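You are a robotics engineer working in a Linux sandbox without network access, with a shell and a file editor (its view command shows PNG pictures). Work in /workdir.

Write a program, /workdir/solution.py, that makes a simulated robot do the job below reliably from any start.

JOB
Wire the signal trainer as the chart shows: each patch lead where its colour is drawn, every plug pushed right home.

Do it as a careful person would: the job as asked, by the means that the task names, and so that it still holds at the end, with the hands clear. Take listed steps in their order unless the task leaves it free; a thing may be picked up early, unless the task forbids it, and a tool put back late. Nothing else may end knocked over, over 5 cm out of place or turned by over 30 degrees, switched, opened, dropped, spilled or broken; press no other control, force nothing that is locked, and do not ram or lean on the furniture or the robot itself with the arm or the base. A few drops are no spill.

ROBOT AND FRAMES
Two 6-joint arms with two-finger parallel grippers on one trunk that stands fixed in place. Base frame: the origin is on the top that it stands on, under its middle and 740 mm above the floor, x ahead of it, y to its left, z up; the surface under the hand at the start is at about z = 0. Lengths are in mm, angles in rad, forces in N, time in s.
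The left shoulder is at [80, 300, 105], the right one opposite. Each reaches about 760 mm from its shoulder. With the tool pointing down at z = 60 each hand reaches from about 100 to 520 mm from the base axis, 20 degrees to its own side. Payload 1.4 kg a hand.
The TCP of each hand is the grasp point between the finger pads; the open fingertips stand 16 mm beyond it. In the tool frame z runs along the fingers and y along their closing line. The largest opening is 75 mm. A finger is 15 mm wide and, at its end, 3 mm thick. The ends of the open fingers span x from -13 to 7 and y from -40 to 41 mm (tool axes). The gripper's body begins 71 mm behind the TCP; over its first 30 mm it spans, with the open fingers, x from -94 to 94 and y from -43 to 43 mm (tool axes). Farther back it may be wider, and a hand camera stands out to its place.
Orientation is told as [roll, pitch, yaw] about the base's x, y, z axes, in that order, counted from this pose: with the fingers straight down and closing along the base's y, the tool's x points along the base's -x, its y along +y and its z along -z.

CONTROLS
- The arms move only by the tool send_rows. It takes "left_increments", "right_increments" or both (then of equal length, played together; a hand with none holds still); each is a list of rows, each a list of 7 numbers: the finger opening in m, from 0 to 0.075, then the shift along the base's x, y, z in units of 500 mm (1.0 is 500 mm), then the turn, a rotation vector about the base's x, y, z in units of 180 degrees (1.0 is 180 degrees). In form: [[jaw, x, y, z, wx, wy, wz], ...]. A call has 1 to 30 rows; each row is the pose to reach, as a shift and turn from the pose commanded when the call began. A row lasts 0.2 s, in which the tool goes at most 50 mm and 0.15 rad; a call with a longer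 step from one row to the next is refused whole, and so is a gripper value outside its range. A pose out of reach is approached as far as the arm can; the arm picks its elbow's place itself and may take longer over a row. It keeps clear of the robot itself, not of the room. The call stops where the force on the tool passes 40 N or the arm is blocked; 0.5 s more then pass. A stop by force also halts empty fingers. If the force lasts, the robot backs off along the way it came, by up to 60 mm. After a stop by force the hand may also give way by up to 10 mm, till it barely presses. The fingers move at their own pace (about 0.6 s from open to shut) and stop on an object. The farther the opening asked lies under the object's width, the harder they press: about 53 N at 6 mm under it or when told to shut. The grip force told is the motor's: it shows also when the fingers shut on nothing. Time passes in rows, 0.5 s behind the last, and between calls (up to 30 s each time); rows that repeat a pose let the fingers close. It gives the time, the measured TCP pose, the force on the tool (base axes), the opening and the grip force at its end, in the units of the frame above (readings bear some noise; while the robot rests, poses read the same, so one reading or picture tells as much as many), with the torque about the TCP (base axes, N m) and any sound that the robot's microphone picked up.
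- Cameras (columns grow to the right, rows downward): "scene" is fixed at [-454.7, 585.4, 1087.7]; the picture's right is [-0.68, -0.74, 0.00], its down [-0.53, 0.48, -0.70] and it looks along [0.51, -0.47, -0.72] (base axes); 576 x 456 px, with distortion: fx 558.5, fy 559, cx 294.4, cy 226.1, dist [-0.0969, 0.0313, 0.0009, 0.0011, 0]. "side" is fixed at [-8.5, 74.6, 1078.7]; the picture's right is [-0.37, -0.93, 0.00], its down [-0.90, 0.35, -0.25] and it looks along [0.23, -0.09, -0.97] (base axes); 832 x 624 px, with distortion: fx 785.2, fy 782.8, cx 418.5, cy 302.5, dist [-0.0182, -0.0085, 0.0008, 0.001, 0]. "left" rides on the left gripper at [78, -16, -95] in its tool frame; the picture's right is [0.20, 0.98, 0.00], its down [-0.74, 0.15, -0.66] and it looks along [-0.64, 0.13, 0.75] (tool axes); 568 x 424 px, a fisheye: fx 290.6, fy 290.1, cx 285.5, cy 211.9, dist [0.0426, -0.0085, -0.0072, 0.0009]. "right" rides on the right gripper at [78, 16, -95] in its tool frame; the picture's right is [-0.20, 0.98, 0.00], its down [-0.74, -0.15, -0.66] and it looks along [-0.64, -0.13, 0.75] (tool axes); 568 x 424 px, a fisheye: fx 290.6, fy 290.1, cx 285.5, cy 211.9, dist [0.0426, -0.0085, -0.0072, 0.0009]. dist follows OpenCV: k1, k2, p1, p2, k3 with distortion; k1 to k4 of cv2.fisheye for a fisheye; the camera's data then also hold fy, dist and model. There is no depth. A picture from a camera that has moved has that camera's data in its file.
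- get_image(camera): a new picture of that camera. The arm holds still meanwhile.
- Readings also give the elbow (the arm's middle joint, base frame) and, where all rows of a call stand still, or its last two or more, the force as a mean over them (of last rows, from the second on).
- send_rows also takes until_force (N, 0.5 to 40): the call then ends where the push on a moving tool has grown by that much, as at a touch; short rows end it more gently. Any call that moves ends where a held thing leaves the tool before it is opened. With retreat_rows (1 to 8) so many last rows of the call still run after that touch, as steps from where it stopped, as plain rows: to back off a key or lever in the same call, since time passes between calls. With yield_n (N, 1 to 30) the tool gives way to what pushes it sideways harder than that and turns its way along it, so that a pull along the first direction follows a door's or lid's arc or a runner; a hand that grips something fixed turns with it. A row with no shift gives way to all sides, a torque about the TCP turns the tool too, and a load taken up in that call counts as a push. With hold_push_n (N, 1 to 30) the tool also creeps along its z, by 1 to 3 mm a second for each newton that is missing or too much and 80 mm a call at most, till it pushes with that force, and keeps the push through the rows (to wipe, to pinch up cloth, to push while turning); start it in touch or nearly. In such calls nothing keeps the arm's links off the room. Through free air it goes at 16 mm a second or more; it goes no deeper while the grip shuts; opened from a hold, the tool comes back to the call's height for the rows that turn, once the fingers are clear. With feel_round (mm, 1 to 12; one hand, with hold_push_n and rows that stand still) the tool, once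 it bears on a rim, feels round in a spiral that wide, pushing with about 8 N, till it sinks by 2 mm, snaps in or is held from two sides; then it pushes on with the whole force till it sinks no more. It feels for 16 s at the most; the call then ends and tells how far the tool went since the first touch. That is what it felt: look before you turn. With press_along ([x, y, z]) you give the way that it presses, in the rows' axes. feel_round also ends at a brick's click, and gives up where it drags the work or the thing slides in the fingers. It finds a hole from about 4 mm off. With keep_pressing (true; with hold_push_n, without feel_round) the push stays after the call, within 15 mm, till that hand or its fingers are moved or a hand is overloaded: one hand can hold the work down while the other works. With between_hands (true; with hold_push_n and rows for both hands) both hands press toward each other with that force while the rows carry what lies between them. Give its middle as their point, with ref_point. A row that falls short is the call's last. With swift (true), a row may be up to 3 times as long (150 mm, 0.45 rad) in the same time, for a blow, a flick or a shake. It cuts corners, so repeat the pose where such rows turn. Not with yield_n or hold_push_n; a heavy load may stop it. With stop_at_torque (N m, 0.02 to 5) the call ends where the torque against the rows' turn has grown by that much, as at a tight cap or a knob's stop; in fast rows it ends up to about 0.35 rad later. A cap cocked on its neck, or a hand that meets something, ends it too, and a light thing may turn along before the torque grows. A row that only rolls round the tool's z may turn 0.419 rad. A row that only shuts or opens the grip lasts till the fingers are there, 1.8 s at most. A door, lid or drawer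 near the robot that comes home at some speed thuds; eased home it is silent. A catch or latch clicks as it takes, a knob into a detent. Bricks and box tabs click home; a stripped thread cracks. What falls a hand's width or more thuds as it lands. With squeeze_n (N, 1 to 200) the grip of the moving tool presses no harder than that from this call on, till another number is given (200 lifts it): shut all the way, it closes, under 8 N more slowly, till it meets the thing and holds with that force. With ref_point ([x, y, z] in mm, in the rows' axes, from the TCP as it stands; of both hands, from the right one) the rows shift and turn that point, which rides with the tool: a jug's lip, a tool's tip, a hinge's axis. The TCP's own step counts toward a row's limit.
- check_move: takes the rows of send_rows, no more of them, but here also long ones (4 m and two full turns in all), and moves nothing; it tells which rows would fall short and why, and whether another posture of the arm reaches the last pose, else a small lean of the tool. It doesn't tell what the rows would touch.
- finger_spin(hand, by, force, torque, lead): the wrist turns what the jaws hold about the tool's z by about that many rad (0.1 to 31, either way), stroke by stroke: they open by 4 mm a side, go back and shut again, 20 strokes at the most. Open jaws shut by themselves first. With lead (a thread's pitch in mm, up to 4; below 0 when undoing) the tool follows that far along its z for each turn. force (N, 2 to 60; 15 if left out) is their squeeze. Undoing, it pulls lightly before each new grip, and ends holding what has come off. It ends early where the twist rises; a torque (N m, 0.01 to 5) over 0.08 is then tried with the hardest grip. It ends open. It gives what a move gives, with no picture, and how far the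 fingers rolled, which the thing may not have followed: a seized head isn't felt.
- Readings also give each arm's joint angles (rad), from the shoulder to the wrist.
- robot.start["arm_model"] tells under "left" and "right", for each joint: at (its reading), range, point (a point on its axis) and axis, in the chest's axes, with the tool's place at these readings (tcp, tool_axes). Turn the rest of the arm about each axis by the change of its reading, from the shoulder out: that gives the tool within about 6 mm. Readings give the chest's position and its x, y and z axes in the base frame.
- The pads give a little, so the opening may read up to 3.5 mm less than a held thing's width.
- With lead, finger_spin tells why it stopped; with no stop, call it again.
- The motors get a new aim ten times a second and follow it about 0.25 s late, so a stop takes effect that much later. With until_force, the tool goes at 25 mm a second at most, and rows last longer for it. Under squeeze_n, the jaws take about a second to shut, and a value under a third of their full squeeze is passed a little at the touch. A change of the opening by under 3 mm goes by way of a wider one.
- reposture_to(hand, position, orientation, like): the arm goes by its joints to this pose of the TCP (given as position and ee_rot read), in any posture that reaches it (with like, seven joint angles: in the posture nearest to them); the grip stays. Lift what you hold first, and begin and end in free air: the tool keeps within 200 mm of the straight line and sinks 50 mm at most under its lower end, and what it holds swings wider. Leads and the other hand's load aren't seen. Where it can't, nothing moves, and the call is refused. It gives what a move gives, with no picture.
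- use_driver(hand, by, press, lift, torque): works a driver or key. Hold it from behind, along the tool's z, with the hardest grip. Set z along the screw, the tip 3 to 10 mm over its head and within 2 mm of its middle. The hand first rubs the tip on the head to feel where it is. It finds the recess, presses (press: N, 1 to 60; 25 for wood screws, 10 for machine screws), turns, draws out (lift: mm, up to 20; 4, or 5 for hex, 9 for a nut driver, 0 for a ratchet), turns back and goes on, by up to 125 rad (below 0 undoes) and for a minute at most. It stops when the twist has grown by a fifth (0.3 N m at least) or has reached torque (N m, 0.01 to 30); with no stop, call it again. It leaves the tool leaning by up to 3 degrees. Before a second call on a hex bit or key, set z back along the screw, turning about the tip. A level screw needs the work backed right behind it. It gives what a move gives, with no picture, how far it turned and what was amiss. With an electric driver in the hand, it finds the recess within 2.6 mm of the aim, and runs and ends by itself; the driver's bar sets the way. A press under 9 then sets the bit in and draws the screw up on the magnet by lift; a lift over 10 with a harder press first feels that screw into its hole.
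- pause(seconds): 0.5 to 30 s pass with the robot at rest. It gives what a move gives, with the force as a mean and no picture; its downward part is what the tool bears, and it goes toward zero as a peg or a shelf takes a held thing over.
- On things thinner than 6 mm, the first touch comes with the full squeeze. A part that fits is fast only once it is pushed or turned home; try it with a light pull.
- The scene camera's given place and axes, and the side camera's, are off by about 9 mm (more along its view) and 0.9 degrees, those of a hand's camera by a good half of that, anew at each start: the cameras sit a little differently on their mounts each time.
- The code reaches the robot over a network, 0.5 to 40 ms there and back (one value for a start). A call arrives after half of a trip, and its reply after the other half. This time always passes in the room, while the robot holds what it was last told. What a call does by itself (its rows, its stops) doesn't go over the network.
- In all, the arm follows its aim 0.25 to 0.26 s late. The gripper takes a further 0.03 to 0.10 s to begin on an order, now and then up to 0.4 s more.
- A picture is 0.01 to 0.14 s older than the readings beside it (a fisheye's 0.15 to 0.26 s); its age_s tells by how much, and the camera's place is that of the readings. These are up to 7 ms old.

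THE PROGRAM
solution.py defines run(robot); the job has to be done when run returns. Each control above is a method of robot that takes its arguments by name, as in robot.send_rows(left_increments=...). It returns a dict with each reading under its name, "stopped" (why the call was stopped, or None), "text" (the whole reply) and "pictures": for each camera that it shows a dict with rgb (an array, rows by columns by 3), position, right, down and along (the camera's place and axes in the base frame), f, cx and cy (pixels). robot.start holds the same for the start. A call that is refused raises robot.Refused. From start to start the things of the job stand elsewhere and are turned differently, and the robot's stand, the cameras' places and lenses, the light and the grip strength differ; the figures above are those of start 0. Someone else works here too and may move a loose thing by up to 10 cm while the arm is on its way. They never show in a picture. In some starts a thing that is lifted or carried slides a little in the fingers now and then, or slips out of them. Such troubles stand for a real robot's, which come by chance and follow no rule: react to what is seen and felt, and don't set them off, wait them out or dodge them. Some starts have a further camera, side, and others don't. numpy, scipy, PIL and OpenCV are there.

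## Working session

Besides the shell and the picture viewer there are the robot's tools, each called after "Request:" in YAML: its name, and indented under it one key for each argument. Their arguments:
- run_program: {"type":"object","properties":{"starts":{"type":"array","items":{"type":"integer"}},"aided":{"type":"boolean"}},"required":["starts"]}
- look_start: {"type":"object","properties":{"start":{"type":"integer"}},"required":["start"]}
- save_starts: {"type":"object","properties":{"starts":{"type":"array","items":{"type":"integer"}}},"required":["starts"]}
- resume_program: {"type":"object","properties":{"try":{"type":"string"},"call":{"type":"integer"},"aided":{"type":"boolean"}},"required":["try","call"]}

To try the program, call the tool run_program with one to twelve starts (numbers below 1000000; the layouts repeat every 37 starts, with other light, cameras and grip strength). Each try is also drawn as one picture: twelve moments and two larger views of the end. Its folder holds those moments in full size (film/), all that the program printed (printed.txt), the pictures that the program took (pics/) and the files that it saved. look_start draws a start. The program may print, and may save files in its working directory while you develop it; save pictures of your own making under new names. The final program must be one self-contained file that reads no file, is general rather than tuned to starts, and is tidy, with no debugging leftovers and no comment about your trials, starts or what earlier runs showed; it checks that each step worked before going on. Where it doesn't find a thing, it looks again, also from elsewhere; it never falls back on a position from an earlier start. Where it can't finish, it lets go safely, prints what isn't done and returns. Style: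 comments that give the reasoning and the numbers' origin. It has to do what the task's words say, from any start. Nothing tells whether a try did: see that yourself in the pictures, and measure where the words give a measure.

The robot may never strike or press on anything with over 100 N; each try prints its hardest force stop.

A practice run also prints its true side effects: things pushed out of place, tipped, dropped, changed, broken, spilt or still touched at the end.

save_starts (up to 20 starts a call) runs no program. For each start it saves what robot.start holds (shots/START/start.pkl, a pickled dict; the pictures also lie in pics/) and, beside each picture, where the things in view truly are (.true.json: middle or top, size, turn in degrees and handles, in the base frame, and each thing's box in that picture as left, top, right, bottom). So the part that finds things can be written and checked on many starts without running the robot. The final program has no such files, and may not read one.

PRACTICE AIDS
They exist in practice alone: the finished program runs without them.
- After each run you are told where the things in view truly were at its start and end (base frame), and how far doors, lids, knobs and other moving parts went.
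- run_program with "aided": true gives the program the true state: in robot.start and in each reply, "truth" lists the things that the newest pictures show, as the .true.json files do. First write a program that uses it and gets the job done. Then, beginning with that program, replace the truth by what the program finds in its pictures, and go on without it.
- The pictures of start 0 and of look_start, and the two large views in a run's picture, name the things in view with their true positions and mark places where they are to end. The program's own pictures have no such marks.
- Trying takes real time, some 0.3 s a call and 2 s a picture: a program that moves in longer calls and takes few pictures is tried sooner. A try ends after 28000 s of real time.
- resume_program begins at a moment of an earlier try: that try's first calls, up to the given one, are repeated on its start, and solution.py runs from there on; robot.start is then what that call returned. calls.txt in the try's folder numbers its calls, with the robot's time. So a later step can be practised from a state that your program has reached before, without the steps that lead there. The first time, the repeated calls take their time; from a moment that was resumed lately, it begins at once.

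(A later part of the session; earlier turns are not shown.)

```bash
cd /workdir; cat src/e_bench.py
```

```text
# ---------------------------------------------------------------- what the hands must keep clear of

CHART_LEAN, CHART_HALF_WIDTH, CHART_HEIGHT = 30.5 * DEG, 214., 270.
PAD = np.array([1., 0., 11.])       # middle of the fingertips' pads, in the tool frame
PIN = TIP - HALF_BODY[0]
OPENINGS = 28., 20.                 # around a plug: with 8 mm to spare a side, or 4 mm in a crowd
SHUT = 6.                           # fingers hide least when nearly shut; a cable still slips through
GRIP_BACK = 5.                      # gripped so far behind its middle, a plug ends well between the pads


def held_plug(grip):
    """Middle and axes, in the tool frame, of a plug held at grip = (x, y, z, slant)."""
    return grip[..., :3], turn(1, grip[..., 3] - np.pi / 2)


def held_tip(grip):
    middle, axes = held_plug(grip)
    return middle + TIP * axes[..., 0]


def turned(grip, slant):
    """The grips after turning to these slants; the plug turns about a point 10 mm behind its middle."""
    return np.c_[grip[:3] + 10 * vec(np.sin(slant) - np.sin(grip[3]), 0, np.cos(slant) - np.cos(grip[3])), slant]


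def finger_rear(z):
    return np.interp(-z, [-16, 35, 58], [-5, -48, -96])


def finger_shape(opening):
    """One finger as measured from pictures: (level, front and rear, inner and outer face, xyz)."""
    z = np.linspace(16, -58, 11)[:, None]
    up = (16 - z) / 74
    x = np.c_[7 + 0 * z, finger_rear(z)]
    return np.stack([vec(x, opening / 2, z), vec(x, opening / 2 + 3 + np.c_[24 * up ** 1.5, 10 * up], z)], 2)


def past_fingers(eye, points, opening):
    """1 for points (tool frame) that the hand's camera sees past the nearer finger, 0 for others."""
    part = np.maximum((np.sign(eye[1]) * opening / 2 - points[..., 1]) / (eye[1] - points[..., 1]), 0)
    x, _, z = np.moveaxis(points + part[..., None] * (eye - points), -1, 0)
    return ramp(np.maximum(x - 7, z - 16), -1, 1)


def hand_spheres(opening, camera):
    """The hand as spheres (x, y, z, radius); their margin grows with the distance from the fingertips."""
    spheres = []
    for front, rear in finger_shape(opening)[:, :, 1]:
        ring, radius = [front, rear, rear * [1, -1, 1], front * [1, -1, 1], front], (16 - front[2]) / 12
        for a, b in zip(ring, ring[1:]):
            spheres += [(*point, radius) for point in np.linspace(a, b, int(norm(b - a) / (7 + 2 * radius)) + 2)[1:]]
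    spheres += [(x, y, z, 14) for x in (-88, -44, 0) for y in (-38, 0, 38) for z in (-72, -95)]
    spheres += [(-44, 0, -130, 40), (*camera + [4, 0, -5], 21)]
    spheres += [(x, camera[1] * x / 80, -101, 12) for x in (25, 45, 65)]
    return np.array(spheres)


def tip_drop(R, opening):
    """How far the lowest corner of the fingertips lies under the TCP."""
    return -(R[..., 2, :] @ vec(*combos([-5, 7], [-3 - opening / 2, 3 + opening / 2], 16)).T).min(-1)


def open_sight(view, margin=7):
    """1 where a hand camera's picture shows the room, 0 where it shows the hand or the lens's rim."""
    lens, hidden = view.at(*view.arm.camera()), np.zeros(view.rgb.shape[:2], np.uint8)
    for side in (1, -1):
        uv = lens.project(finger_shape(view.width) * [1, side, 1])
        for level in range(len(uv) - 1):
            cv2.fillConvexPoly(hidden, cv2.convexHull(uv[level:level + 2].reshape(-1, 2).astype(np.int32)), 1)
    rail = lens.project(vec(7, np.linspace(-70, 70, 9), -65))
    cv2.fillPoly(hidden, [np.vstack([rail, rail[::-1] + [0, 300]]).astype(np.int32)], 1)
    hidden[norm(np.indices(hidden.shape).T - view.centre[::-1]).T > 1.07 * view.focal[0]] = 1
    return 1 - cv2.dilate(hidden, np.ones((2 * margin + 1,) * 2)).astype(np.float32)


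def box_distance(points, low, high):
    over = np.maximum(low - points, points - high)
    return norm(np.maximum(over, 0)) + np.minimum(over.max(-1), 0)


def post_distance(points, xy, radius, top):
    return np.maximum(norm(points[..., :2] - xy) - radius, points[..., 2] - top)


class Tether:
    """The cable of a held plug, wound about the fingers as about a drum.

    It leaves them on the side away from the pin (`way`) and runs to `anchor`: the seated other
    plug if `fixed`, else where the rest of the lead lies.
    """
    LENGTH, DRUM = 320., 38.

    def __init__(self, arm, q, way, anchor, fixed):
        self.kin, self.anchor, self.fixed = arm.kin, anchor, fixed
        self.exit = np.pi * (way < 0)
        self.bearing = 0.
        wound = self.along(q[None])[1][0]
        self.bearing = wrap(wound) + q[0] - q[5] + self.exit

    def along(self, q):
        """The anchor's bearing, the winding and the spare length at postures (last axis but one)."""
        p, R = self.kin.forward(q)
        to = self.anchor - p - R @ [-25, 0, -25]
        bearings = np.unwrap(np.insert(bearing(to), 0, self.bearing, -1))[..., 1:]
        wound = bearings - (q[..., 0] - q[..., 5]) - self.exit
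        flat = norm(to[..., :2]) + self.DRUM * np.maximum(abs(wound) - 70 * DEG, 0)
        # The bends behind the two plugs take about 45 mm.
        return bearings, wound, self.LENGTH - 45 - np.hypot(flat, to[..., 2]) * self.fixed

    def after(self, q):
        moved = copy.copy(self)
        moved.bearing = self.along(q)[0][-1]
        return moved

    def cost(self, q):
        _, wound, spare = self.along(q)
        # Wound by more than half a turn, a fixed cable pulls hard enough to turn the plug in the fingers.
        return (3 * np.maximum(abs(wound) / (130 * DEG) - 1, 0) ** 2 + 5 * np.maximum(1 - spare / 80, 0) ** 2
                + self.fixed * np.maximum(abs(wound) - np.pi, 0) * 6).max(-1)


Grasp = collections.namedtuple('Grasp', 'cost p R grip opening')


class Bench:
    """Where the trainer, the chart and the table's edges are, and which sockets are filled."""

    def __init__(self, arms):
        self.arms = arms
        self.t, self.yaw = np.zeros(3), 0.
        self.chart = None               # foot of the chart's face: (middle, yaw)
        self.edges = []                 # (outward normal, offset): walls may stand at the table's edges
        self.seated = {}                # socket: colour
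        self.twists = {}                # socket: bearing of a side of its plug, in the trainer's frame
        self.random, self.restless = np.random.default_rng(0), 0.

    def whim(self, n):
        """Random surcharges, so that what has failed is not tried the same way again."""
        return self.restless * self.random.random(n)

    @property
    def R(self):
        return turn(2, self.yaw)

    def local(self, points):
        return (points - self.t) @ self.R

    def world(self, points):
        return points @ self.R.T + self.t

    def floor(self, points):
        """Height of the surface under points: the panel or the table."""
        return TOP * (box_distance(self.local(points) * [1, 1, 0] + UP, *CASE) < 0)

    def clearance(self, points, floor=0.):
        """Distance of points from everything above the `floor`, which is the table or the panel."""
        local = self.local(points)
        gaps = [post_distance(points, (0, 0), 55, 2000)]        # the pole of the cameras
        gaps += [box_distance(local, *CASE)] * (floor < TOP)
        gaps += [post_distance(local, xy, 12, TOP + 25) for xy in KNOBS]
        gaps += [post_distance(local, SOCKETS[i, :2], 8, TOP + 38) for i in self.seated]
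        for arm in self.arms:
            gaps += [post_distance(points, arm.kin.base[:2], 62, 165),
                     box_distance(points - arm.kin.base, [-38, -102, -20], [38, 102, 15])]
        if self.chart is None:          # until it is found, it may stand anywhere behind the trainer
            behind, half_width = local - [55, 0, 0], 330
        else:
            behind, half_width = (points - self.chart[0]) @ turn(2, self.chart[1]), CHART_HALF_WIDTH
        gaps += [behind @ [-np.cos(CHART_LEAN), 0, np.sin(CHART_LEAN)]]
        gaps[-1] = np.maximum.reduce([gaps[-1], abs(behind[..., 1]) - half_width, behind[..., 2] - CHART_HEIGHT])
        gaps += [offset - points @ normal for normal, offset in self.edges]
        return np.minimum.reduce(gaps)

    def shown(self, eye, points):
        """Whether points lie in the open, with nothing known between them and the eye."""
        way = points[:, None] + np.arange(0, 130, 8)[:, None] * unit(eye - points)[:, None]
        return (self.clearance(way).min(1) > 1) & (unit(eye - points)[:, 2] > .45)

    def thicket(self, points):
        """0 to 1: whether seated leads may arch up to these points; they stand 100 to 145 mm high."""
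        beside = box_distance(self.local(points) * [1, 1, 0] + UP, *CASE)
        return bool(self.seated) * ramp(beside, 70, 30) * ramp(points[..., 2], 150, 120)

    def room(self, arm, q, opening, floor=None, grip=None):
        """Least clearance of hand and elbow, and of a plug held at `grip`, at motor angles q.

        The fingertips may touch the `floor`, if one is given.
        """
        spheres = hand_spheres(opening, arm.mount.t)
        if grip is not None:
            spheres = np.vstack([spheres, np.r_[held_tip(grip), 3], np.r_[(held_tip(grip) + grip[:3]) / 2, 7]])
        q = q + arm.bend(q)
        (p, R), joints = arm.kin.forward(q), arm.kin.joints(q)
        points = p[..., None, :] + spheres[:, :3] @ inv(R)
        # The motor of the wrist's second joint stands out from the wrist centre.
        motor = apply(turn(2, q[..., 0]) @ turn(1, arm.kin.plane(q)[1]), [70, 0, 0])[..., None, :]
        points = np.concatenate([points, joints[..., 3:, :], joints[..., 3:, :] + motor], -2)
        radii = np.r_[spheres[:, 3], 42, 45]
        height = points[..., 2] + (0 if floor is None else np.r_[ramp(spheres[:, 2], -30, 0) * 20, 0, 0] - floor)
        shoulder, upper = joints[..., :1, :], joints[..., 1:2, :] - joints[..., :1, :]
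        along = np.clip(((points - shoulder) * upper).sum(-1) / (upper * upper).sum(-1), 0, 1)
        own_arm = norm(points - shoulder - along[..., None] * upper) - 45
        hand = (np.minimum.reduce([self.clearance(points, floor or 0), height, own_arm]) - radii).min(-1)
        return np.minimum(hand, self.clearance(joints[..., 1, :]) - 50)     # a folded arm's elbow swings back

    def cost(self, arm, q, opening, wanted=10., floor=None, tether=None):
        """Price of passing through the postures q (last axis but one): infinite if impossible."""
        margin = arm.kin.margin(q).min(-1)
        cost = np.full(margin.shape, np.inf)
        possible = margin > .035
        if possible.any():
            room = self.room(arm, q[possible], opening, floor).min(-1)
            cost[possible] = np.where(room < 0, np.inf, 2 * ramp(room, wanted, 0) ** 2
                                      + ramp(margin[possible], .2, .035) ** 2)
        return cost + (tether.cost(q) if tether else 0)

    # ------------------------------------------------------------ choosing poses

    def viewpoints(self, arm, target, distances, lowest, tilts=(-40, -25, -10, 5, 15)):
        """Postures in which the target shows just ahead of the fingers, and their prices."""
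        side, tilt, distance = combos(bearing(arm.kin.base - target) + np.arange(-100, 101, 20) * DEG,
                                      np.array(tilts) * DEG, distances)
        R = tool_axes(side, tilt)
        p = target - apply(R, arm.mount.t + distance[:, None] * unit(vec(-.35, -arm.mount.t[1] / 200, 1)))
        q = arm.solve(p, R)
        cost = self.cost(arm, q[:, None], arm.jaw, wanted=40) + np.where(p[:, 2] < lowest, np.inf, 0)
        return q, cost + ramp(-tilt, -.2, .7) ** 2 + 3 * self.thicket(p + R @ PAD)

    def straddles(self, arm, plug, opening, along, way, lean, roll, skew):
        """Poses of the open fingers about a plug, `along` mm ahead of its middle, and their prices."""
        pose = plug.pose
        R = turn(2, pose[3] + skew) @ turn(0, roll) @ tool_axes((way < 0) * np.pi, way * lean)
        # The fingertips go down to the floor, unless the plug hangs well above it.
        spot = pose[:3] + along * plug_axes(pose)[:, 0]
        height = max(plug.floor, spot[2] - 13) + tip_drop(R, 12)
        p = spot - R[:, :, 0] - R[:, :, 2] * ((spot[2] - R[:, 2, 0] - height) / R[:, 2, 2])[:, None]
        q = arm.solve(p[:, None] + np.array([0, 30])[:, None] * UP, R[:, None])
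        tips = vec(*combos([-5, 1, 7], np.outer([-1, 1], np.linspace(min(10, opening / 2), opening / 2 + 4, 4)), 13))
        return p, R, (self.cost(arm, q, opening, floor=plug.floor) + self.whim(len(p))
                      + 25 * plug.clutter(p[:, None] + tips @ inv(R)).mean(1))

    def grasps(self, arm, plug, opening):
        """Ways to take a plug so that it can be turned upright, cheapest first.

        The slant is the pin's angle from the fingers' direction toward the camera side. The
        hand leans over the plug's cable end if it can, so that little turning is left to do.
        """
        pose, wide = plug.pose, opening > 24
        way, lean, roll, skew = combos([1, -1], np.r_[-30:10:10, 10:41:5] * DEG, np.arange(-20, 21, 10) * DEG,
                                       np.array([-30, -15, 0, 15, 30] if wide else [0]) * DEG)
        p, R, cost = self.straddles(arm, plug, opening, -GRIP_BACK, way, lean, roll, skew)
        grip = np.c_[apply(inv(R), pose[:3] - p) * [1, 0, 1], way * (np.pi / 2 - pose[4] - lean)]
        cost += (ramp(abs(grip[:, 3]), 55 * DEG, 110 * DEG) * 4 + (roll / (13 * DEG)) ** 2
                 + (skew / (16 * DEG)) ** 2 + 1.5 * (not wide))
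        cost[lean > np.where(way > 0, 31, 41) * DEG] = np.inf       # the fingers' sloping edge limits this
        return [Grasp(cost[i], p[i], R[i], grip[i], opening) for i in np.argsort(cost) if cost[i] < np.inf]

    def any_grasp(self, arm, plug):
        """The best way to get hold of a hemmed-in plug by its sleeve or its body."""
        way, lean, roll, skew = combos([1, -1], *[np.arange(-n, n + 1, 15) * DEG for n in (30, 30, 45)])
        found = []
        for along, opening, surcharge in ((-19, 20, 1), (-19, 13, 2.5), (-7, 28, 0), (-7, 20, 1.5), (-7, 15, 4),
                                          (7, 28, .3), (7, 20, 1.8), (7, 15, 4)):
            p, R, cost = self.straddles(arm, plug, opening, along, way, lean, roll, skew)
            cost += surcharge + (lean / .6) ** 2 + (roll / .4) ** 2 + (skew * 20 / opening / .45) ** 2
            found.append(Grasp(cost.min(), p[cost.argmin()], R[cost.argmin()], None, opening))
        return min(found, key=lambda grasp: grasp.cost)

    def crowding(self, points, clutter, takers):
        """Price of leaving a plug on the points (last axis but one), for one of these arms to take it."""
        crowd = clutter(points[..., None, :] + 18 * heading(np.arange(4) * np.pi / 2)).mean((-1, -2))
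        reach = np.min([abs(norm(points.mean(-2) - arm.kin.base) - 330) for arm in takers], 0)
        return 8 * ramp(self.clearance(points).min(-1), 65, 0) + 10 * crowd + 10 * ramp(reach, 110, 250)

    def clearings(self, arm, plug, grasp, anchor, takers):
        """Where to lay down a plug so that it is easy to take, as (price, p, R, its pose there)."""
        at = plug.pose[:3]
        x, y, yaw = combos(np.arange(-240, 241, 20.), np.arange(-240, 241, 20.), np.arange(-60, 61, 30) * DEG)
        spots = at + vec(x, y, -plug.floor)
        along = spots[:, None] + np.array([-40, -15, 10, 35])[:, None] * heading(plug.pose[3] + yaw)[:, None]
        # The cable comes from the anchor and turns the plug round unless the pin points away from it.
        against = 1 - (unit(spots - anchor) * heading(plug.pose[3] + yaw)).sum(-1)
        cost = (self.crowding(along, plug.clutter, takers) + norm(spots - at) / 80 + abs(yaw)
                + against + 10 * ramp(norm(spots - anchor), 200, 280) + self.whim(len(spots)))
        best = np.argsort(np.where(norm(spots - at) > 30, cost, np.inf))[:150]
        p, R = spots[best] + apply(turn(2, yaw[best]), grasp.p - at), turn(2, yaw[best]) @ grasp.R
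        cost = cost[best] + self.cost(arm, arm.solve(p, R)[:, None], grasp.opening, 20., 0.)
        found = []
        for i in np.argsort(cost)[:10]:
            laid = plug._replace(pose=np.r_[spots[best[i], :2], 6, plug.pose[3] + yaw[best[i]], 0, 0], floor=0., sure=False)
            then = min([again.cost for taker in takers for again in self.grasps(taker, laid, OPENINGS[0])[:1]] + [15])
            found.append((cost[i] + then, p[i], R[i], laid))
        return sorted((way for way in found if way[0] < np.inf), key=lambda way: way[0])

    def open_spot(self, arm, socket, clutter, takers):
        """A free place on the table that an arm reaches, within a lead's length of a socket."""
        hole = self.world(SOCKETS[socket]) * [1, 1, 0]
        spots = hole + grid(-260, 261, -260, 261, 20.).reshape(-1, 3)
        around = spots[:, None] + 30 * heading(np.arange(6) * np.pi / 3) + 6 * UP
        return spots[np.argmin(self.crowding(around, clutter, takers) + self.crowding(around, clutter, [arm])
                               + 20 * ramp(norm(spots - hole), 190, 270) + self.whim(len(spots)))]

    def over(self, arm, spot, heights, near):
        """The easiest posture that holds the hand over a spot at one of these heights, the first preferred."""
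        side, tilt, rank, short = combos(np.arange(12) * np.pi / 6, np.arange(-75, 76, 15) * DEG,
                                         np.arange(len(heights)), [0, 60, 120])
        p = spot * [1, 1, 0] - short[:, None] * heading(bearing(spot - arm.kin.base)) + np.array(heights)[rank, None] * UP
        q = arm.solve(p, tool_axes(side, tilt))
        cost = self.cost(arm, q[:, None], 12, 30.) + 2 * rank + short / 15 + norm((q - near)[:, 3:])
        if cost.min() == np.inf:
            raise Setback('the hand cannot be held over a free place')
        return q[cost.argmin()]

    def pivots(self, arm, grip, goal, near, tether):
        """Ways to turn a held plug to the slant `goal` against a wall of the trainer.

        The pin's tip creeps up the wall while the hand swings up and in: first till the plug is
        nearly upright, then tilting. Returns (price, direction of the push, p, R, grips) along it.
        """
        walls = ([(x, s * CASE[1, 1], -s * np.pi / 2) for s in (1, -1) for x in np.linspace(-112, 22, 6)]
                 + [(CASE[0, 0], y, 0.) for y in np.linspace(-126, 126, 9)])
        wall, skew, dip, low = combos(np.arange(len(walls)), np.array([-20, 0, 20]) * DEG,
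                                      np.array([35, 42, 50]) * DEG, [30, 22])
        x, y, push = np.array(walls)[wall].T
        spot, push = self.world(vec(x, y, 0)), push + self.yaw + skew
        way, part = 1 if grip[3] > goal else -1, np.linspace(0, 1, 9)
        last = way * 10 * DEG - goal
        first = way * np.minimum(np.pi / 2 - dip - way * grip[3], way * last)
        R = tool_axes(push[:, None] + (way < 0) * np.pi, first[:, None] + ramp(part, .35, 1) * (last - first[:, None]))
        grips = turned(grip, grip[3] + part * (goal - grip[3]))
        p = (spot - 2 * heading(push))[:, None] + (TOP - low[:, None] + 9 * part)[..., None] * UP - apply(R, held_tip(grips))
        # The lower the tip starts, the less likely it is to slip over the wall's top edge.
        cost = (self.cost(arm, arm.solve(p[:, ::2], R[:, ::2]), 12, wanted=6, tether=tether) + (norm(spot - near) / 140) ** 2
                + abs(skew) * 2 + ramp(dip, 50 * DEG, 35 * DEG) ** 2 + 1.5 * (low < 30) + self.whim(len(p)))
        return [(cost[i], heading(push[i]), p[i], R[i], grips) for i in np.argsort(cost)[:8] if cost[i] < np.inf]

    def insertions(self, arm, socket, slants, tether=None, sides=None, opening=18, middle=(PAD, [10, 0, 19])):
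        """Ways to hold a plug upright over a socket, as (price, camera side, slant), cheapest first.

        Until the plug's `middle` in the hand is known, it is taken to be the worst for the room
        when it is home, and the worst for the reach when it hovers.
        """
        hole, rest = self.world(SOCKETS[socket]), copy.copy(self)
        rest.seated = self.seated.keys() - {socket}
        side, slant = combos(bearing(arm.kin.base - hole) + np.arange(-120, 121, 10) * DEG if sides is None else sides, slants)
        R = tool_axes(side, -slant)
        q = arm.solve(hole + np.outer([TIP - PIN + 4, TIP + 22], UP) - apply(R[:, None], middle), R[:, None])
        cost = (rest.cost(arm, q, opening, 15., tether=tether) + ((slant - 21 * DEG) / (12 * DEG)) ** 2
                + .1 * q[:, 0, 5] ** 2 + self.whim(len(q)))
        return [(cost[i], side[i], slant[i]) for i in np.argsort(cost) if cost[i] < np.inf]

    def slant_for(self, arm, socket):
        """The best slant for an arm at a socket, such that 5 degrees more or less will do as well; or None."""
        ways = self.insertions(arm, socket, np.arange(5, 36, 5) * DEG)
        slants = {round(slant / DEG) for _, _, slant in ways}
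        return next((slant for _, _, slant in ways if {round(slant / DEG) + d for d in (-5, 5)} <= slants), None)


def panel_white(views):
    """A camera's colour cast, from the brighter half of the white panel (views in its frame)."""
    spots = grid(-110, 25, -130, 130, 5., TOP)
    paper = np.concatenate([sample(v.rgb, v.project(spots)) for v in views]).reshape(-1, 3).astype(float)
    paper = np.median(paper[paper.sum(1) >= np.median(paper.sum(1))], 0) + 1
    return paper / paper.mean()


def find_edges(views):
    """Straight ends of the table's green top near the trainer, as (normal, offset) in its frame."""
    spots = grid(-480, 421, -520, 521, 5.)
    table, seen = np.zeros((2,) + spots.shape[:2], bool)
    for view in views:
        rgb = smooth(sample(view.rgb, view.project(spots)) / panel_white([view]), .7)
        shows = rgb.min(-1) > 0
        green = norm(rgb / (rgb.sum(-1, keepdims=True) + 1e-9) - TABLE_HUE) < .025
        table |= ndimage.binary_opening(green, np.ones((7, 7)))
        seen |= shows
    edges = []
    for side in (0, np.pi / 2, -np.pi / 2) if table.sum() > 2000 else ():
        normals = heading(side + np.arange(-15, 15.1, .5) * DEG)
        reach = np.sort(spots[table] @ normals.T, 0)
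        i = reach[-150:].var(0).argmin()        # the true edge has most of the table right along it
        beyond = spots @ normals[i] - reach[-60, i]
        if (seen & (beyond > 20) & (beyond < 30)).sum() > 200:
            edges.append((normals[i], reach[-60, i]))
    return edges
```

```bash
cd /workdir; cat src/g_setup.py src/b_arm.py
```

```text
# ---------------------------------------------------------------- getting to know the place

class Setback(Exception):
    """A step did not work; the job goes on with a new look."""


class Lost(Setback):
    """A loose plug cannot be seen, or not be reached."""


class Workplace:
    """The arms, what they know of the bench, and their ways through free air."""
    LEG = 80.                           # mm between checks for a cable that has caught the hand

    def __init__(self, robot):
        self.robot = robot
        self.arms = [Arm(robot, hand) for hand in ('left', 'right')]
        self.bench = Bench(self.arms)
        self.workers = []               # arms that reach the trainer
        self.active = None
        self.wiring = {}                # colour: its two sockets
        self.edges = []                 # the table's, in the trainer's frame
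        self.recent = collections.deque(maxlen=10)      # the latest views
        self.shaken = False             # whether the trainer may have been moved

    def look(self, arm):
        view = arm.look()
        view.sight = open_sight(view)
        self.recent.append(view)
        DBG.look(self, view)  #DBG
        return view

    def lifted(self, arm, q, height):
        """Motor angles from q straight up to `height`."""
        p, R = arm.place(q)
        return np.vstack([q, arm.reach(vec(p[0], p[1], np.arange(height, p[2] + 2, -20)[::-1]), R)])

    def way(self, arm, goal, lowest):
        """Motor angles up, across and down to `goal`, on the lowest way that is clear.

        The joints swing the hand out toward the chart and the wrist swings it toward the cameras'
        pole, so the way across may have to be bowed: toward the arm's base or away from the pole.
        """
        heights, ways = (0, 110, 140, 170, 210), []
        line = np.linspace(arm.pose[0], arm.place(goal)[0], 12)
        if norm(line[-1] - line[0]) > 50 and self.bench.floor(line).any():
            # The empty hand goes over the cables' arches; a held lead would drag its other end along.
            heights = (165, 210, 135) if self.bench.seated and arm.jaw else (135, 170, 210)
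        for height, bow in sorted(itertools.product(heights, (0, -40, 45, -80, 90, -140)),
                                  key=lambda way: heights.index(way[0]) + abs(way[1]) / 50):
            up, down = (self.lifted(arm, q, max(height, lowest)) for q in (arm.q, goal))
            across = np.linspace(up[-1], down[-1], 25)[1:-1]
            if bow:
                (p, R), swell = arm.place(across), np.sin(np.arange(1, 24) * np.pi / 24) ** .6
                across = arm.reach(p + bow * swell[:, None] * heading(bearing(p - arm.kin.base * (bow < 0))), R)
            path = np.vstack([up[-1], across, down[::-1]])      # straight up is always the way out
            room = self.bench.room(arm, path, max(arm.jaw, 12), 0., arm.held)
            spare = (room - np.minimum(12, np.linspace(room[0], room[-1], len(room)) - 3)).min()
            if arm.tether:
                spare = min(spare, arm.tether.along(np.vstack([up, path]))[2].min() / 3 - 3)
            ways.append((spare, np.vstack([up[1:], across[2::3] if bow else across[:0], down[::-1]])))
            if spare >= 0:
                DBG.say('travel', arm.hand, 'way', height, bow, 'to', self.bench.local(arm.place(goal)[0]))  #DBG
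                return ways[-1][1]
        spare, path = max(ways, key=lambda way: way[0])
        DBG.say('travel', arm.hand, 'spare', round(spare), 'to', self.bench.local(arm.place(goal)[0]))  #DBG
        if spare < -10:
            raise Setback('no clear way for the %s arm' % arm.hand)
        return path

    def advance(self, arm, path, hold=1):
        """Follows a path leg by leg; returns the number of legs left undone.

        A cable that catches the hand bends the soft wrist long before the force stops the arm,
        and before the trainer slides. The hand then goes back along that leg.
        """
        path = np.vstack([arm.q, path])
        steps = norm(np.diff(arm.kin.forward(path)[0], axis=0)) + 40 * norm(np.diff(path[:, 3:], axis=0))
        length = np.r_[0, np.cumsum(steps + 1e-6)]
        legs = int(length[-1] / self.LEG) + 1 if self.bench.seated or not arm.jaw else 1
        for left in range(legs, 0, -1):
            begin, end = length[-1] * (1 - np.array([left, left - 1]) / legs)
            marks = np.r_[begin, length[(length > begin + 3) & (length < end - 3)], end]
            leg = np.array([np.interp(marks, length, q) for q in path.T]).T
            stopped = arm.follow(leg[1:], hold=hold * (left == 1), touching=left > 1)
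            if stopped and 'held thing' in stopped and arm.width > 9.5:     # the plug only settled in the grip
                stopped = arm.follow(leg[-1:], hold=hold)
            if stopped or arm.held_back(.06 if left > 1 else .12):
                DBG.snag(self, arm, left, legs)  #DBG
                arm.follow(leg[max(norm(leg - arm.q).argmin() - 1, 0)::-1])
                self.shaken = True
                return left
        return 0

    def unhook(self, arm, attempt):
        """Tries to shed a cable that has caught the empty hand.

        Nearer to the panel the cable is slack. There the hand rises upright, or dips its camera
        and backs away, or spins one way or the other.
        """
        p, R = arm.pose
        spot, side, arm.jaw = (p + self.bench.world(MIDDLE)) * [.5, .5, 0], bearing(R[:, 0]), 40.
        back, height, tilt = np.array([[(0, 150, 0), (0, 260, 0)], [(0, 170, -55), (90, 170, -55)],
                                       [(0, 190, 0)] * 2, [(0, 190, 0)] * 2][attempt]).T
        path = arm.reach(spot - back[:, None] * heading(side) + height[:, None] * UP, tool_axes(side, tilt * DEG))
        path[:, 5] = arm.q[5] + wrap(path[:, 5] - arm.q[5]) + np.array([0, (0, 0, 2.6, -2.6)[attempt]])
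        path = arm.kin.limited(path)
        DBG.say('== UNHOOK', attempt)  #DBG
        with contextlib.suppress(Setback):
            if not self.advance(arm, self.way(arm, path[0], 0)) and self.bench.room(arm, np.linspace(*path, 9), 40).min() > 0:
                self.advance(arm, path[1:])

    def travel(self, arm, goal, lowest=0., hold=1):
        """Takes an arm to the motor angles `goal`, with the other one out of its way."""
        if self.active not in (None, arm):
            self.park(self.active)
        self.active, jaw = arm, arm.jaw
        for attempt in range(5):
            left = self.advance(arm, self.way(arm, goal, lowest), hold)
            if not left:
                return
            if left == 1 or not jaw or attempt == 4:    # something is in the way, or a held lead is caught
                raise Setback('the %s arm was held up on its way' % arm.hand)
            self.unhook(arm, attempt)
            arm.jaw = jaw

    def park(self, arm):
        """Folds an arm back over its own side of the table."""
        self.active = arm
        for yaw, lean in ((.15, -.45), (.6, -.3), (.15, -.2)):
            with contextlib.suppress(Setback):
                self.travel(arm, np.array([yaw * np.sign(arm.kin.base[1]), lean, 1.85, 1.15, np.pi / 2, 0]), 170)
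                self.active = None
                return
        raise Setback('the %s arm does not come clear' % arm.hand)

    def look_at(self, arm, target, distances=(190, 230), lowest=120., unlike=(), near=None, **options):
        """A picture of the target from a direction unlike that of the given views, in a posture
        near the given one; None if it is out of reach."""
        q, cost = self.bench.viewpoints(arm, target, distances, lowest, **options)
        p, R = arm.place(q)
        cost += .15 * norm(q - arm.q) if near is None else .6 * norm(q - near)
        for view in unlike:
            cost += 3 * ramp(norm(unit(p + R @ arm.mount.t - target) - unit(view.t - target)), .55, 0)
        for i in np.argsort(cost)[:3]:
            with contextlib.suppress(Setback):
                if cost[i] < np.inf:
                    self.travel(arm, q[i], lowest, hold=2)
                    return self.look(arm)
        return None

    # ------------------------------------------------------------ trainer and arms

    def place_trainer(self, x, y, yaw):
        """The table's edges were seen from the trainer, so they get better with its place."""
        bench = self.bench
        bench.t, bench.yaw = vec(x, y, 0), yaw
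        bench.edges = [(bench.R @ normal, offset + bench.t @ bench.R @ normal) for normal, offset in self.edges]

    def find_trainer(self, pictures):
        """Roughly, from the pictures of the fixed cameras."""
        views = [View(picture) for picture in pictures]
        fits = [search_panel(view, (120, 640, -760, 560), 2., np.arange(-40, 41, 1.5) * DEG) for view in views]
        if max(fits)[0] < 4.5:          # of 14 sockets; clutter reaches about 3
            raise Setback('the trainer was not found')
        self.edges = find_edges([view.within(vec(x, y, 0), turn(2, yaw))
                                 for view, (score, x, y, yaw) in zip(views, fits) if score > 4.5])
        self.place_trainer(*max(fits)[1:])

    def locate_trainer(self):
        """Looks whether the trainer still stands where it did; two views must agree that it does not."""
        bench, views = self.bench, []
        arm = self.active if self.active in self.workers else self.workers[-1]
        places, arm.jaw = [np.r_[bench.world(MIDDLE)[:2], bench.yaw]], SHUT
        for _ in range(4):
            view = self.look_at(arm, bench.world(MIDDLE), (230, 270), 165, unlike=views)
            views += [view] if view else []
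            placed = view and self.print.register(self.print.search(view.within(bench.t, bench.R)))
            if placed:
                R = view.R @ placed.R.T
                place = np.r_[(view.t + R @ (MIDDLE - placed.t))[:2], bearing(R[:, 0])]
                # The calibration is good to about 2 mm and 0.5 degrees.
                agree = [i for i, other in enumerate(places) if norm((place - other) / [4, 4, 1.3 * DEG]) < 1]
                DBG.say('trainer', (place - places[0]) / [1, 1, DEG], agree)  #DBG
                if agree and agree[0]:
                    x, y, bench.yaw = (place + places[agree[0]]) / 2
                    bench.t = (vec(x, y, 0) - bench.R @ MIDDLE) * [1, 1, 0]
                if agree:
                    break
                places.append(place)
        self.shaken = False

    def calibrate(self, sightings):
        """Fits the arms' errors and the trainer's place to the sockets seen in many views."""
        bench, n = self.bench, len(SPREAD)
        arms = [arm for arm in self.arms if any(view.arm is arm for view, _ in sightings)]
        data = []
        for arm in arms:
            views, found = zip(*[s for s in sightings if s[0].arm is arm])
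            data.append((np.array([v.q for v in views]), np.array([v.lag for v in views]),
                         np.repeat(np.arange(len(views)), [len(f) for f in found]),
                         SOCKETS[[i for f in found for i in f]], np.array([uv for f in found for uv in f.values()])))

        def misfits(x):
            for k, (arm, (q, lag, index, sockets, pixels)) in enumerate(zip(arms, data)):
                errors = USUAL + SPREAD * x[3 + n * k:][:n]
                (p, R), (t, M) = arm.place(q, lag, errors), arm.camera(errors)
                points = sockets @ turn(2, x[2]).T + vec(x[0], x[1], 0)
                yield arm.mount.lens(apply(inv(R @ M)[index], points - (p + R @ t)[index])) - pixels
        x = np.concatenate([bench.t[:2], [bench.yaw]] + [(arm.errors - USUAL) / SPREAD for arm in arms])
        # The sockets of one view share its error, so each counts as if it were 2 px uncertain.
        x = least_squares(lambda x: np.r_[np.vstack(list(misfits(x))).ravel() / 2, x[3:]], x,
                          x_scale=np.r_[10, 10, .03, np.ones(len(x) - 3)]).x
        self.place_trainer(*x[:3])
        for k, arm in enumerate(arms):
            arm.errors = USUAL + SPREAD * x[3 + n * k:][:n]
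        return np.concatenate([np.sqrt(np.bincount(d[2], norm(e) ** 2) / np.bincount(d[2]))
                               for d, e in zip(data, misfits(x))])

    def refreshed(self, view):
        """A view placed anew by the latest calibration."""
        placed = view.arm.view(view.picture, view.q, view.lag)
        placed.sight, placed.width = view.sight, view.width
        return placed

    def tour(self):
        """Looks at the panel from postures as unlike as possible; returns the views."""
        bench, sightings, views = self.bench, [], []
        self.workers = [arm for arm in self.arms if norm(bench.world(CASE.mean(0)) - arm.kin.base) < 560]
        for arm in sorted(self.workers, key=lambda arm: norm(bench.t - arm.kin.base)):
            visited, good, arm.jaw = [], 0, SHUT
            while good < 10 and len(visited) < 18:
                # The first view keeps well away, as the trainer's place may be 40 mm off until then.
                options = [bench.viewpoints(arm, bench.world(vec(x, y, TOP)), (170, 210, 250), 120 if good > 2 else 165)
                           for x in (-70, -20) for y in (-60, 0, 60)]
                q, cost = (np.concatenate(part) for part in zip(*options))
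                if visited:
                    cost -= 5 * norm((q[:, None] - visited) * [1.5, 1, 1, 1, 1.3, .6]).min(1) * min(1, .3 + .25 * good)
                if cost.min() == np.inf:
                    break
                visited.append(q[cost.argmin()])
                try:
                    self.travel(arm, visited[-1], 140, hold=2)
                except Setback:
                    continue
                views.append(self.look(arm))
                found = find_collars(views[-1].within(bench.t, bench.R), 40 if good > 2 else 110)
                DBG.say('tour', arm.hand, len(found))  #DBG
                if len(found) >= 6:
                    good += 1
                    sightings.append((views[-1], found))
                    errors = self.calibrate(sightings)
            if good < 6:
                self.workers.remove(arm)
        if not self.workers:
            raise Setback('the hand cameras did not get to see the panel')
        if np.median(errors) > 2 or errors.max() > 6:   # px; a sound fit leaves under 1
            raise Setback('the trainer did not stay in its place')
        DBG.say('calibrated', errors, bench.t, bench.yaw / DEG, [a.errors * np.r_[[1e3] * 18, 1, 1, 1, [1e3] * 5] for a in self.workers])  #DBG
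        placed = [resect(self.refreshed(view).within(bench.t, bench.R), SOCKETS[list(found)],
                         np.array(list(found.values())), .7, 4., .015) for view, found in sightings]
        for arm in self.workers:
            arm.white = panel_white([view for view in placed if view.arm is arm])
        self.print = Print(placed)
        return [self.refreshed(view) for view in views]

    def study_chart(self):
        """Looks at the chart from several sides, until two views place it and it is plain to read."""
        bench, views, sights = self.bench, [], []
        for attempt in range(10):
            target = bench.world(vec(190, (0, 60, -60)[attempt % 3], CHART_MIDDLE - 15))
            arm = self.active if self.active in self.workers and attempt < 5 else self.workers[attempt % len(self.workers)]
            view = self.look_at(arm, target, (260, 300, 340), 150, unlike=views, tilts=(-75, -60, -45))
            if view:
                views.append(view)
                pose, contrast = find_chart(bench, view)
                DBG.say('chart', contrast)  #DBG
                if contrast > .38:      # a true fit gives 0.4 to 0.6
                    sights.append((pose, view))
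            wiring = read_chart(sights) if len(sights) > (attempt < 5) else None
            if wiring:
                self.wiring, bench.chart = wiring, chart_foot(sights)
                DBG.say('chart', bench.local(bench.chart[0]), (bench.chart[1] - bench.yaw) / DEG, self.wiring)  #DBG
                return
        raise Setback('the chart could not be read')

    def prepare(self):
        """Finds the trainer, calibrates the arms on it and reads the chart; returns the views of the panel.

        If that fails, the arms are folded back, as they may hide the trainer, and all is done anew.
        """
        pictures = {k: v for k, v in self.robot.start['pictures'].items() if k in ('scene', 'side')}
        self.bench.t = vec(900, 0, 0)   # out of the way until it is found
        for attempt in range(3):
            try:
                self.find_trainer(pictures.values())
                views = self.tour()
                self.study_chart()
                return views
            except Setback as setback:
                DBG.say('SETBACK', setback)  #DBG
                if attempt == 2:
                    raise
            for arm in self.arms:
                arm.errors = USUAL.copy()
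                with contextlib.suppress(Setback):
                    self.park(arm)
            pictures = {k: self.robot.get_image(camera=k)['pictures'][k] for k in pictures}


# ---------------------------------------------------------------- one arm

STIFFNESS = np.array([80., 80., 80., 10., 10., 10.])        # of the joint servos, N m/rad
PLAY = np.array([9., 15., 15., 14., 14., 12.]) * 1e-3       # friction torque over stiffness, rad
# What is calibrated, as (usual value, spread): joint zeros (rad), sag under weight (rad/N m),
# backlash of the gears (rad), the camera's shift (mm) and turn (rad) on its mount, and the
# lean of the arm's base (rad).
USUAL, SPREAD = np.array(
    [(0, .015), (0, .01), (0, .01), (0, .035), (0, .035), (0, .035)]
    + [(0, 1e-9), (.0005, .001), (.0005, .001), (.004, .004), (0, .003), (0, 1e-9)]
    + [(.0025, .002), (.0005, .001), (.0005, .001), (.0005, .001), (.001, .002), (.001, .002)]
    + [(0, 5)] * 3 + [(0, .007)] * 3 + [(0, .006)] * 2).T


class Arm:
    """Moves one arm in calibrated coordinates.

    A joint stays put until its aim is PLAY ahead of it, so every aim is given that lead in
    the direction in which the joint has to go. `lag` is the aim's present lead.
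    """

    def __init__(self, robot, hand):
        self.robot, self.hand = robot, hand
        self.kin = Kinematics(robot.start, hand)
        self.errors = USUAL.copy()
        self.lag = np.zeros(6)
        self.jaw = robot.start[hand + '_width']
        self.white = np.ones(3)
        self.held = self.tether = None  # the grip on the plug in hand, and its cable
        self.sounds = ''
        self.mount = View(robot.start['pictures'][hand]).within(*self.read_pose(robot.start))
        self.note(robot.start)

    def read_pose(self, reply):
        return (np.array(reply[self.hand + '_position'], float),
                Rotation.from_euler('xyz', reply[self.hand + '_ee_rot']).as_matrix() @ DOWN)

    def note(self, reply):
        self.reply = reply
        self.sounds += str(reply.get('heard') or '')
        self.q = self.kin.inverse(*self.read_pose(reply))
        self.width = reply[self.hand + '_width']
        self.force = np.array(reply[self.hand + '_force'])
        self.squeeze = reply[self.hand + '_finger_force']

    def bend(self, q, lag=0., errors=None):
        """True joint angles less the motors' angles."""
        errors = self.errors if errors is None else errors
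        return errors[:6] + errors[6:12] * self.kin.gravity(q) - errors[12:18] * np.clip(lag / PLAY, -1, 1)

    def place(self, q, lag=0., errors=None):
        """Where the tool truly is at the motor angles q."""
        errors = self.errors if errors is None else errors
        p, R = self.kin.forward(q + self.bend(q, lag, errors))
        lean = exp_rot(np.r_[errors[24:], 0])
        return (p - self.kin.base) @ lean.T + self.kin.base, lean @ R

    @property
    def pose(self):
        return self.place(self.q, self.lag)

    def solve(self, p, R, lag=0.):
        lean = exp_rot(np.r_[self.errors[24:], 0])
        q = self.kin.inverse((p - self.kin.base) @ lean + self.kin.base, lean.T @ R)
        return q - self.bend(q - self.errors[:6], lag)

    def reach(self, p, R):
        """Motor angles for these places of the TCP. High up or far out the arm cannot keep the tool's
        tilt, which then gives way about the fingertips, no more than it must."""
        axis = np.cross(heading(bearing(p - self.kin.base)), UP)
        q = self.solve(p[:, None], exp_rot(np.arange(0, 76, 3)[:, None] * DEG * axis[:, None]) @ R[..., None, :, :])
        margin = np.minimum(self.kin.range[3, 1] - q[..., 3], q[..., 2] - self.kin.range[2, 0])
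        return self.kin.limited(q[np.arange(len(p)), np.minimum(margin, .04).argmax(1)])

    def camera(self, errors=None):
        """The camera's calibrated place in the tool frame."""
        errors = self.errors if errors is None else errors
        return self.mount.t + errors[18:21], exp_rot(errors[21:24]) @ self.mount.R

    def view(self, picture, q, lag):
        (p, R), (t, M) = self.place(q, lag), self.camera()
        view = View(picture, p + R @ t, R @ M)
        view.arm, view.q, view.lag, view.width = self, q, lag, self.width
        return view

    def look(self):
        picture = self.robot.get_image(camera=self.hand)['pictures'][self.hand]
        return self.view(picture, self.q.copy(), self.lag.copy())

    def send(self, aims, hold=1, touching=False, **options):
        """Plays joint aims as rows; returns why the call was stopped, if it was."""
        before, aims = self.q, np.array([self.q + self.lag, *aims, *[aims[-1]] * hold])
        p, R = self.kin.forward(aims)
        rows = np.c_[np.full(len(aims) - 1, self.jaw / 1000), (p[1:] - p[0]) / 500,
                     log_rot(R[1:] @ R[0].T) / np.pi]
        self.note(self.robot.send_rows(**{self.hand + '_increments': rows.tolist()}, **options))
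        self.aim, self.lag = aims[-1], aims[-1] - self.q
        self.stopped = self.reply['stopped'] or 'out of reach' in self.reply['text'] and abs(self.lag).max() > .1 and 'out of reach'
        if self.tether:
            self.tether = self.tether.after(self.q[None] if self.stopped else aims)
        if self.stopped:
            self.lag = np.zeros(6)          # a stop sets the aim to where the arm is
        elif not touching:
            # A joint that has travelled trails by its whole play, whatever was believed before.
            last = aims[-1] - aims[-2 - hold]
            travelled = (abs(self.q - before) > .02) & (abs(last) > .004)
            self.lag = np.where(travelled, PLAY * np.sign(last), np.clip(self.lag, -PLAY, PLAY))
        return self.stopped

    def held_back(self, bend):
        """Whether something bends the wrist by that many rad or pulls the hand aside, once it has settled."""
        aim = self.aim
        for attempt in range(2):
            strain = abs(aim - self.q) - PLAY
            if strain[3:].max() < bend and strain[:3].max() < .12 and norm(self.force[:2]) < 17:
                return False
            self.lag = aim - self.q
            if not attempt:
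                self.send([aim], touching=True)
        return True

    def play(self, aims, step=35., hold=1, **options):
        """Sends aims in rows of at most `step` mm and 0.11 rad, in as many calls as it takes."""
        for _ in range(12):
            rows, last = [], self.q + self.lag
            for aim in aims:
                p, R = self.kin.forward(np.linspace(last, aim, 9))
                n = int(8 * max(norm(np.diff(p, axis=0)).max() / step,
                                norm(log_rot(R[1:] @ inv(R[:-1]))).max() / .11)) + 1
                rows += list(np.linspace(last, aim, n + 1)[1:])
                last = aim
            if len(rows) + hold <= 30:
                return self.send(rows, hold=hold, **options)
            if self.send(rows[:25], hold=0, **options):
                return self.stopped
            aims = rows[25:]
        return 'the arm does not follow'

    def follow(self, path, **options):
        """Takes the joints through the given motor angles."""
        q, lag, aims = self.q, self.lag, []
        for goal in path:
            moves = abs(goal - q) > .0015
            q, lag = np.where(moves, goal, q), np.where(moves, PLAY * np.sign(goal - q), lag)
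            aims.append(q + lag)
        return self.play(aims, **options)

    def straight(self, p, R=None, pitch=12.):
        """Motor angles along the straight way to a pose."""
        p0, R0 = self.pose
        w = np.zeros(3) if R is None else log_rot(R @ R0.T)
        part = np.linspace(0, 1, int(max(norm(p - p0) / pitch, norm(w) / .09)) + 2)[1:, None]
        return self.solve(p0 + part * (p - p0), exp_rot(part * w) @ R0, self.lag)

    def glide(self, p, R=None, **options):
        return self.follow(self.straight(p, R), **options)

    def pushing(self, p, R, force, point):
        """The aim at which the soft joints hold a pose while the tool's `point` exerts `force`."""
        q = self.solve(p, R)
        return q + self.kin.jacobian(q, point).T @ force / STIFFNESS

    def grip(self, opening, **options):
        self.jaw = opening
        return self.send([self.q + self.lag], hold=0, touching=True, **options)

    def align(self, point, goal):
        """Turns the wrist until the shoulder alone can lower the tool's `point` onto `goal`.

        The large joints stick and slip by 2 to 4 mm at the tool, the wrist by less than 1 mm if it
        always comes slowly from the same side. Returns the joints' remaining changes.
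        """
        wrist, used = np.array([0, 0, 0, 1, 1, 0]), [1, 3, 4]
        for attempt in range(6):
            (p, R), change = self.pose, np.zeros(6)
            change[used] = np.linalg.solve(self.kin.jacobian(self.q, point)[:, used] * 1e3, goal - p - R @ point)
            if attempt == 5 or attempt and norm(change * wrist) < .003:
                return change
            lead = self.lag if attempt else np.where(wrist, PLAY, self.lag)
            aim = self.q + lead + change * wrist
            self.send([aim - back * wrist for back in (.06, .06, .04, .025, .018, .012, .008, .004, 0)], touching=True)
```

```bash
cd /workdir; ls; ls -d */046_start63 2>/dev/null; cat seg.sh; D=$(ls -d */046_start63); ls $D | grep -v "png\|pkl" | head; head -c 1500 $D/calls.txt; grep -n "pop\|WRING\|RESEAT\|SETBACK\|SNAG" $D/log.txt | tail -40 | cut -c1-170
```

```text
__pycache__
arm.py
ba.py
build.py
crops.sh
dev.py
e1.py
e2.py
e50.py
e51.py
e52.py
e53.py
e54.py
e55.py
e56.py
ed1.py
firsts.pkl
hm.py
homes.pkl
hovers.pkl
hug.pkl
last.sh
lastpics.sh
lib.py
log.sh
mock.py
mont.py
old034
old036
old037
panel.py
pe.py
pf.py
pg.py
ph.py
pics
placed.pkl
po.py
pq.py
pr.py
pv.py
pw.py
px.py
pz.py
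res.sh
runs
seatfits.pkl
seats.pkl
seg.sh
shots
sights.pkl
sm.py
snaps.pkl
solution.py
src
src_033
src_041
src_044
src_045
src_046
start0
t1.py
t10.py
t11.py
t12.py
t13.py
t14.py
t15.py
t16.py
t17.py
t18.py
t19.py
t2.py
t20.py
t21.py
t22.py
t23.py
t24.py
t25.py
t26.py
t27.py
t28.py
t29.py
t3.py
t30.py
t31.py
t32.py
t33.py
t34.py
t35.py
t36.py
t37.py
t38.py
t39.py
t4.py
t40.py
t41.py
t42.py
t43.py
t44.py
t45.py
t46.py
t47.py
t48.py
t49.py
t5.py
t50.py
t51.py
t52.py
t53.py
t54.py
t55.py
t56.py
t57.py
t58.py
t59.py
t6.py
t60.py
t61.py
t62.py
t63.py
t64.py
t65.py
t66.py
t67.py
t68.py
t7.py
t70.py
t71.py
t72.py
t73.py
t74.py
t75.py
t76.py
t77.py
t78.py
t79.py
t8.py
t80.py
t81.py
t82.py
t83.py
t84.py
t85.py
t86.py
t87.py
t88.py
t89.py
t9.py
t90.py
t91.py
t92.py
tr.py
twists.pkl
v
vw.py
runs/046_start63
#!/bin/bash
# usage: seg.sh run from to [exclude]
awk -F'[][]' -v a=$2 -v b=$3 '/^\[/{if($2+0>=a&&$2+0<=b)print}' /workdir/runs/$1/log.txt | grep -Ev "CHECKP|${4:-zzzz}" | tr -s ' ' | sed 's/\[ /[/g; s/\. / /g; s/\.\]/]/g' | cut -c1-140
calls.txt
film
log.txt
pics
printed.txt
solution.py
1 4.1 s send_rows
2 4.1 s get_image
3 7.0 s send_rows
4 7.0 s get_image
5 10.8 s send_rows
6 10.8 s get_image
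7 15.7 s send_rows
8 15.7 s get_image
9 21.7 s send_rows
10 25.4 s send_rows
11 25.4 s get_image
12 31.4 s send_rows
13 34.5 s send_rows
14 34.5 s get_image
15 40.8 s send_rows
16 40.8 s get_image
17 44.3 s send_rows
18 44.3 s get_image
19 50.2 s send_rows
20 50.2 s get_image
21 55.7 s send_rows
22 55.7 s get_image
23 61.5 s send_rows
24 61.5 s get_image
25 65.0 s send_rows
26 65.0 s get_image
27 86.4 s send_rows
28 88.1 s send_rows
29 88.1 s get_image
30 91.7 s send_rows
31 91.7 s get_image
32 93.8 s send_rows
33 95.3 s send_rows
34 96.2 s send_rows
35 97.1 s send_rows
36 98.0 s send_rows
37 99.5 s send_rows
38 99.6 s get_image
39 99.6 s get_image
40 101.8 s send_rows
41 103.6 s send_rows
42 105.1 s send_rows
43 106.0 s send_rows
44 108.3 s send_rows
45 110.0 s send_rows
46 111.3 s send_rows
47 112.5 s send_rows
48 113.4 s send_rows
49 115.1 s send_rows
50 115.1 s get_image
51 117.0 s send_rows
52 118.3 s send_rows
53 119.6 s send_rows
54 121.1 s send_rows
55 123.0 s send_rows
56 123.0 s get_image
57 125.5 s send_rows
58 128.1 s send_rows
59 130.6 s send_rows
60 133.1 s send_rows
61 135.6 s send_rows
62 136.9 s send_rows
63 138.1 s send_rows
64 139.2 s send_rows
65 140.1 s send_rows
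66 140.1 s get_image
67 141.3 s send_rows
68 141.4 s get_image
69 142.6 s send_rows
70 144.7 s send_rows
71 147.0 s send_rows
72 148.2 s send_rows
73 149.3 s send_rows
74 150.4 s send_row80:[104] SETBACK the plug was not gripped by its sides
111:[170] SETBACK the plug was not gripped by its sides
148:[235] SETBACK the plug was not gripped by its sides
169:[268]     heard pop
589:[896]     heard pop
697:[1080] == RESEAT 11
704:[1088]     heard pop
728:[1119] == RESEAT 9
734:[1128]     heard pop
763:[1164] == WRING blue 9 right 120.0 side 156.47 21.0
778:[1183] == RESEAT 11
780:[1184]     heard pop
786:[1193]     heard pop
799:[1211] SETBACK the plug slipped from the fingers
837:[1294] SETBACK no loose green plug was found
864:[1336]     heard pop
867:[1341] == SNAG 3 6  [  8.   8.  31.  72.  -6. -11.] tcp [ 32.  41. 342.] F [-1.4 -2.1 -8.7]
869:[1344] SETBACK the right arm was held up on its way
1007:[1577] SETBACK the plug did not go into socket IN 2
1055:[1694] SETBACK no loose green plug was found
1096:[1791] SETBACK no loose green plug was found
```

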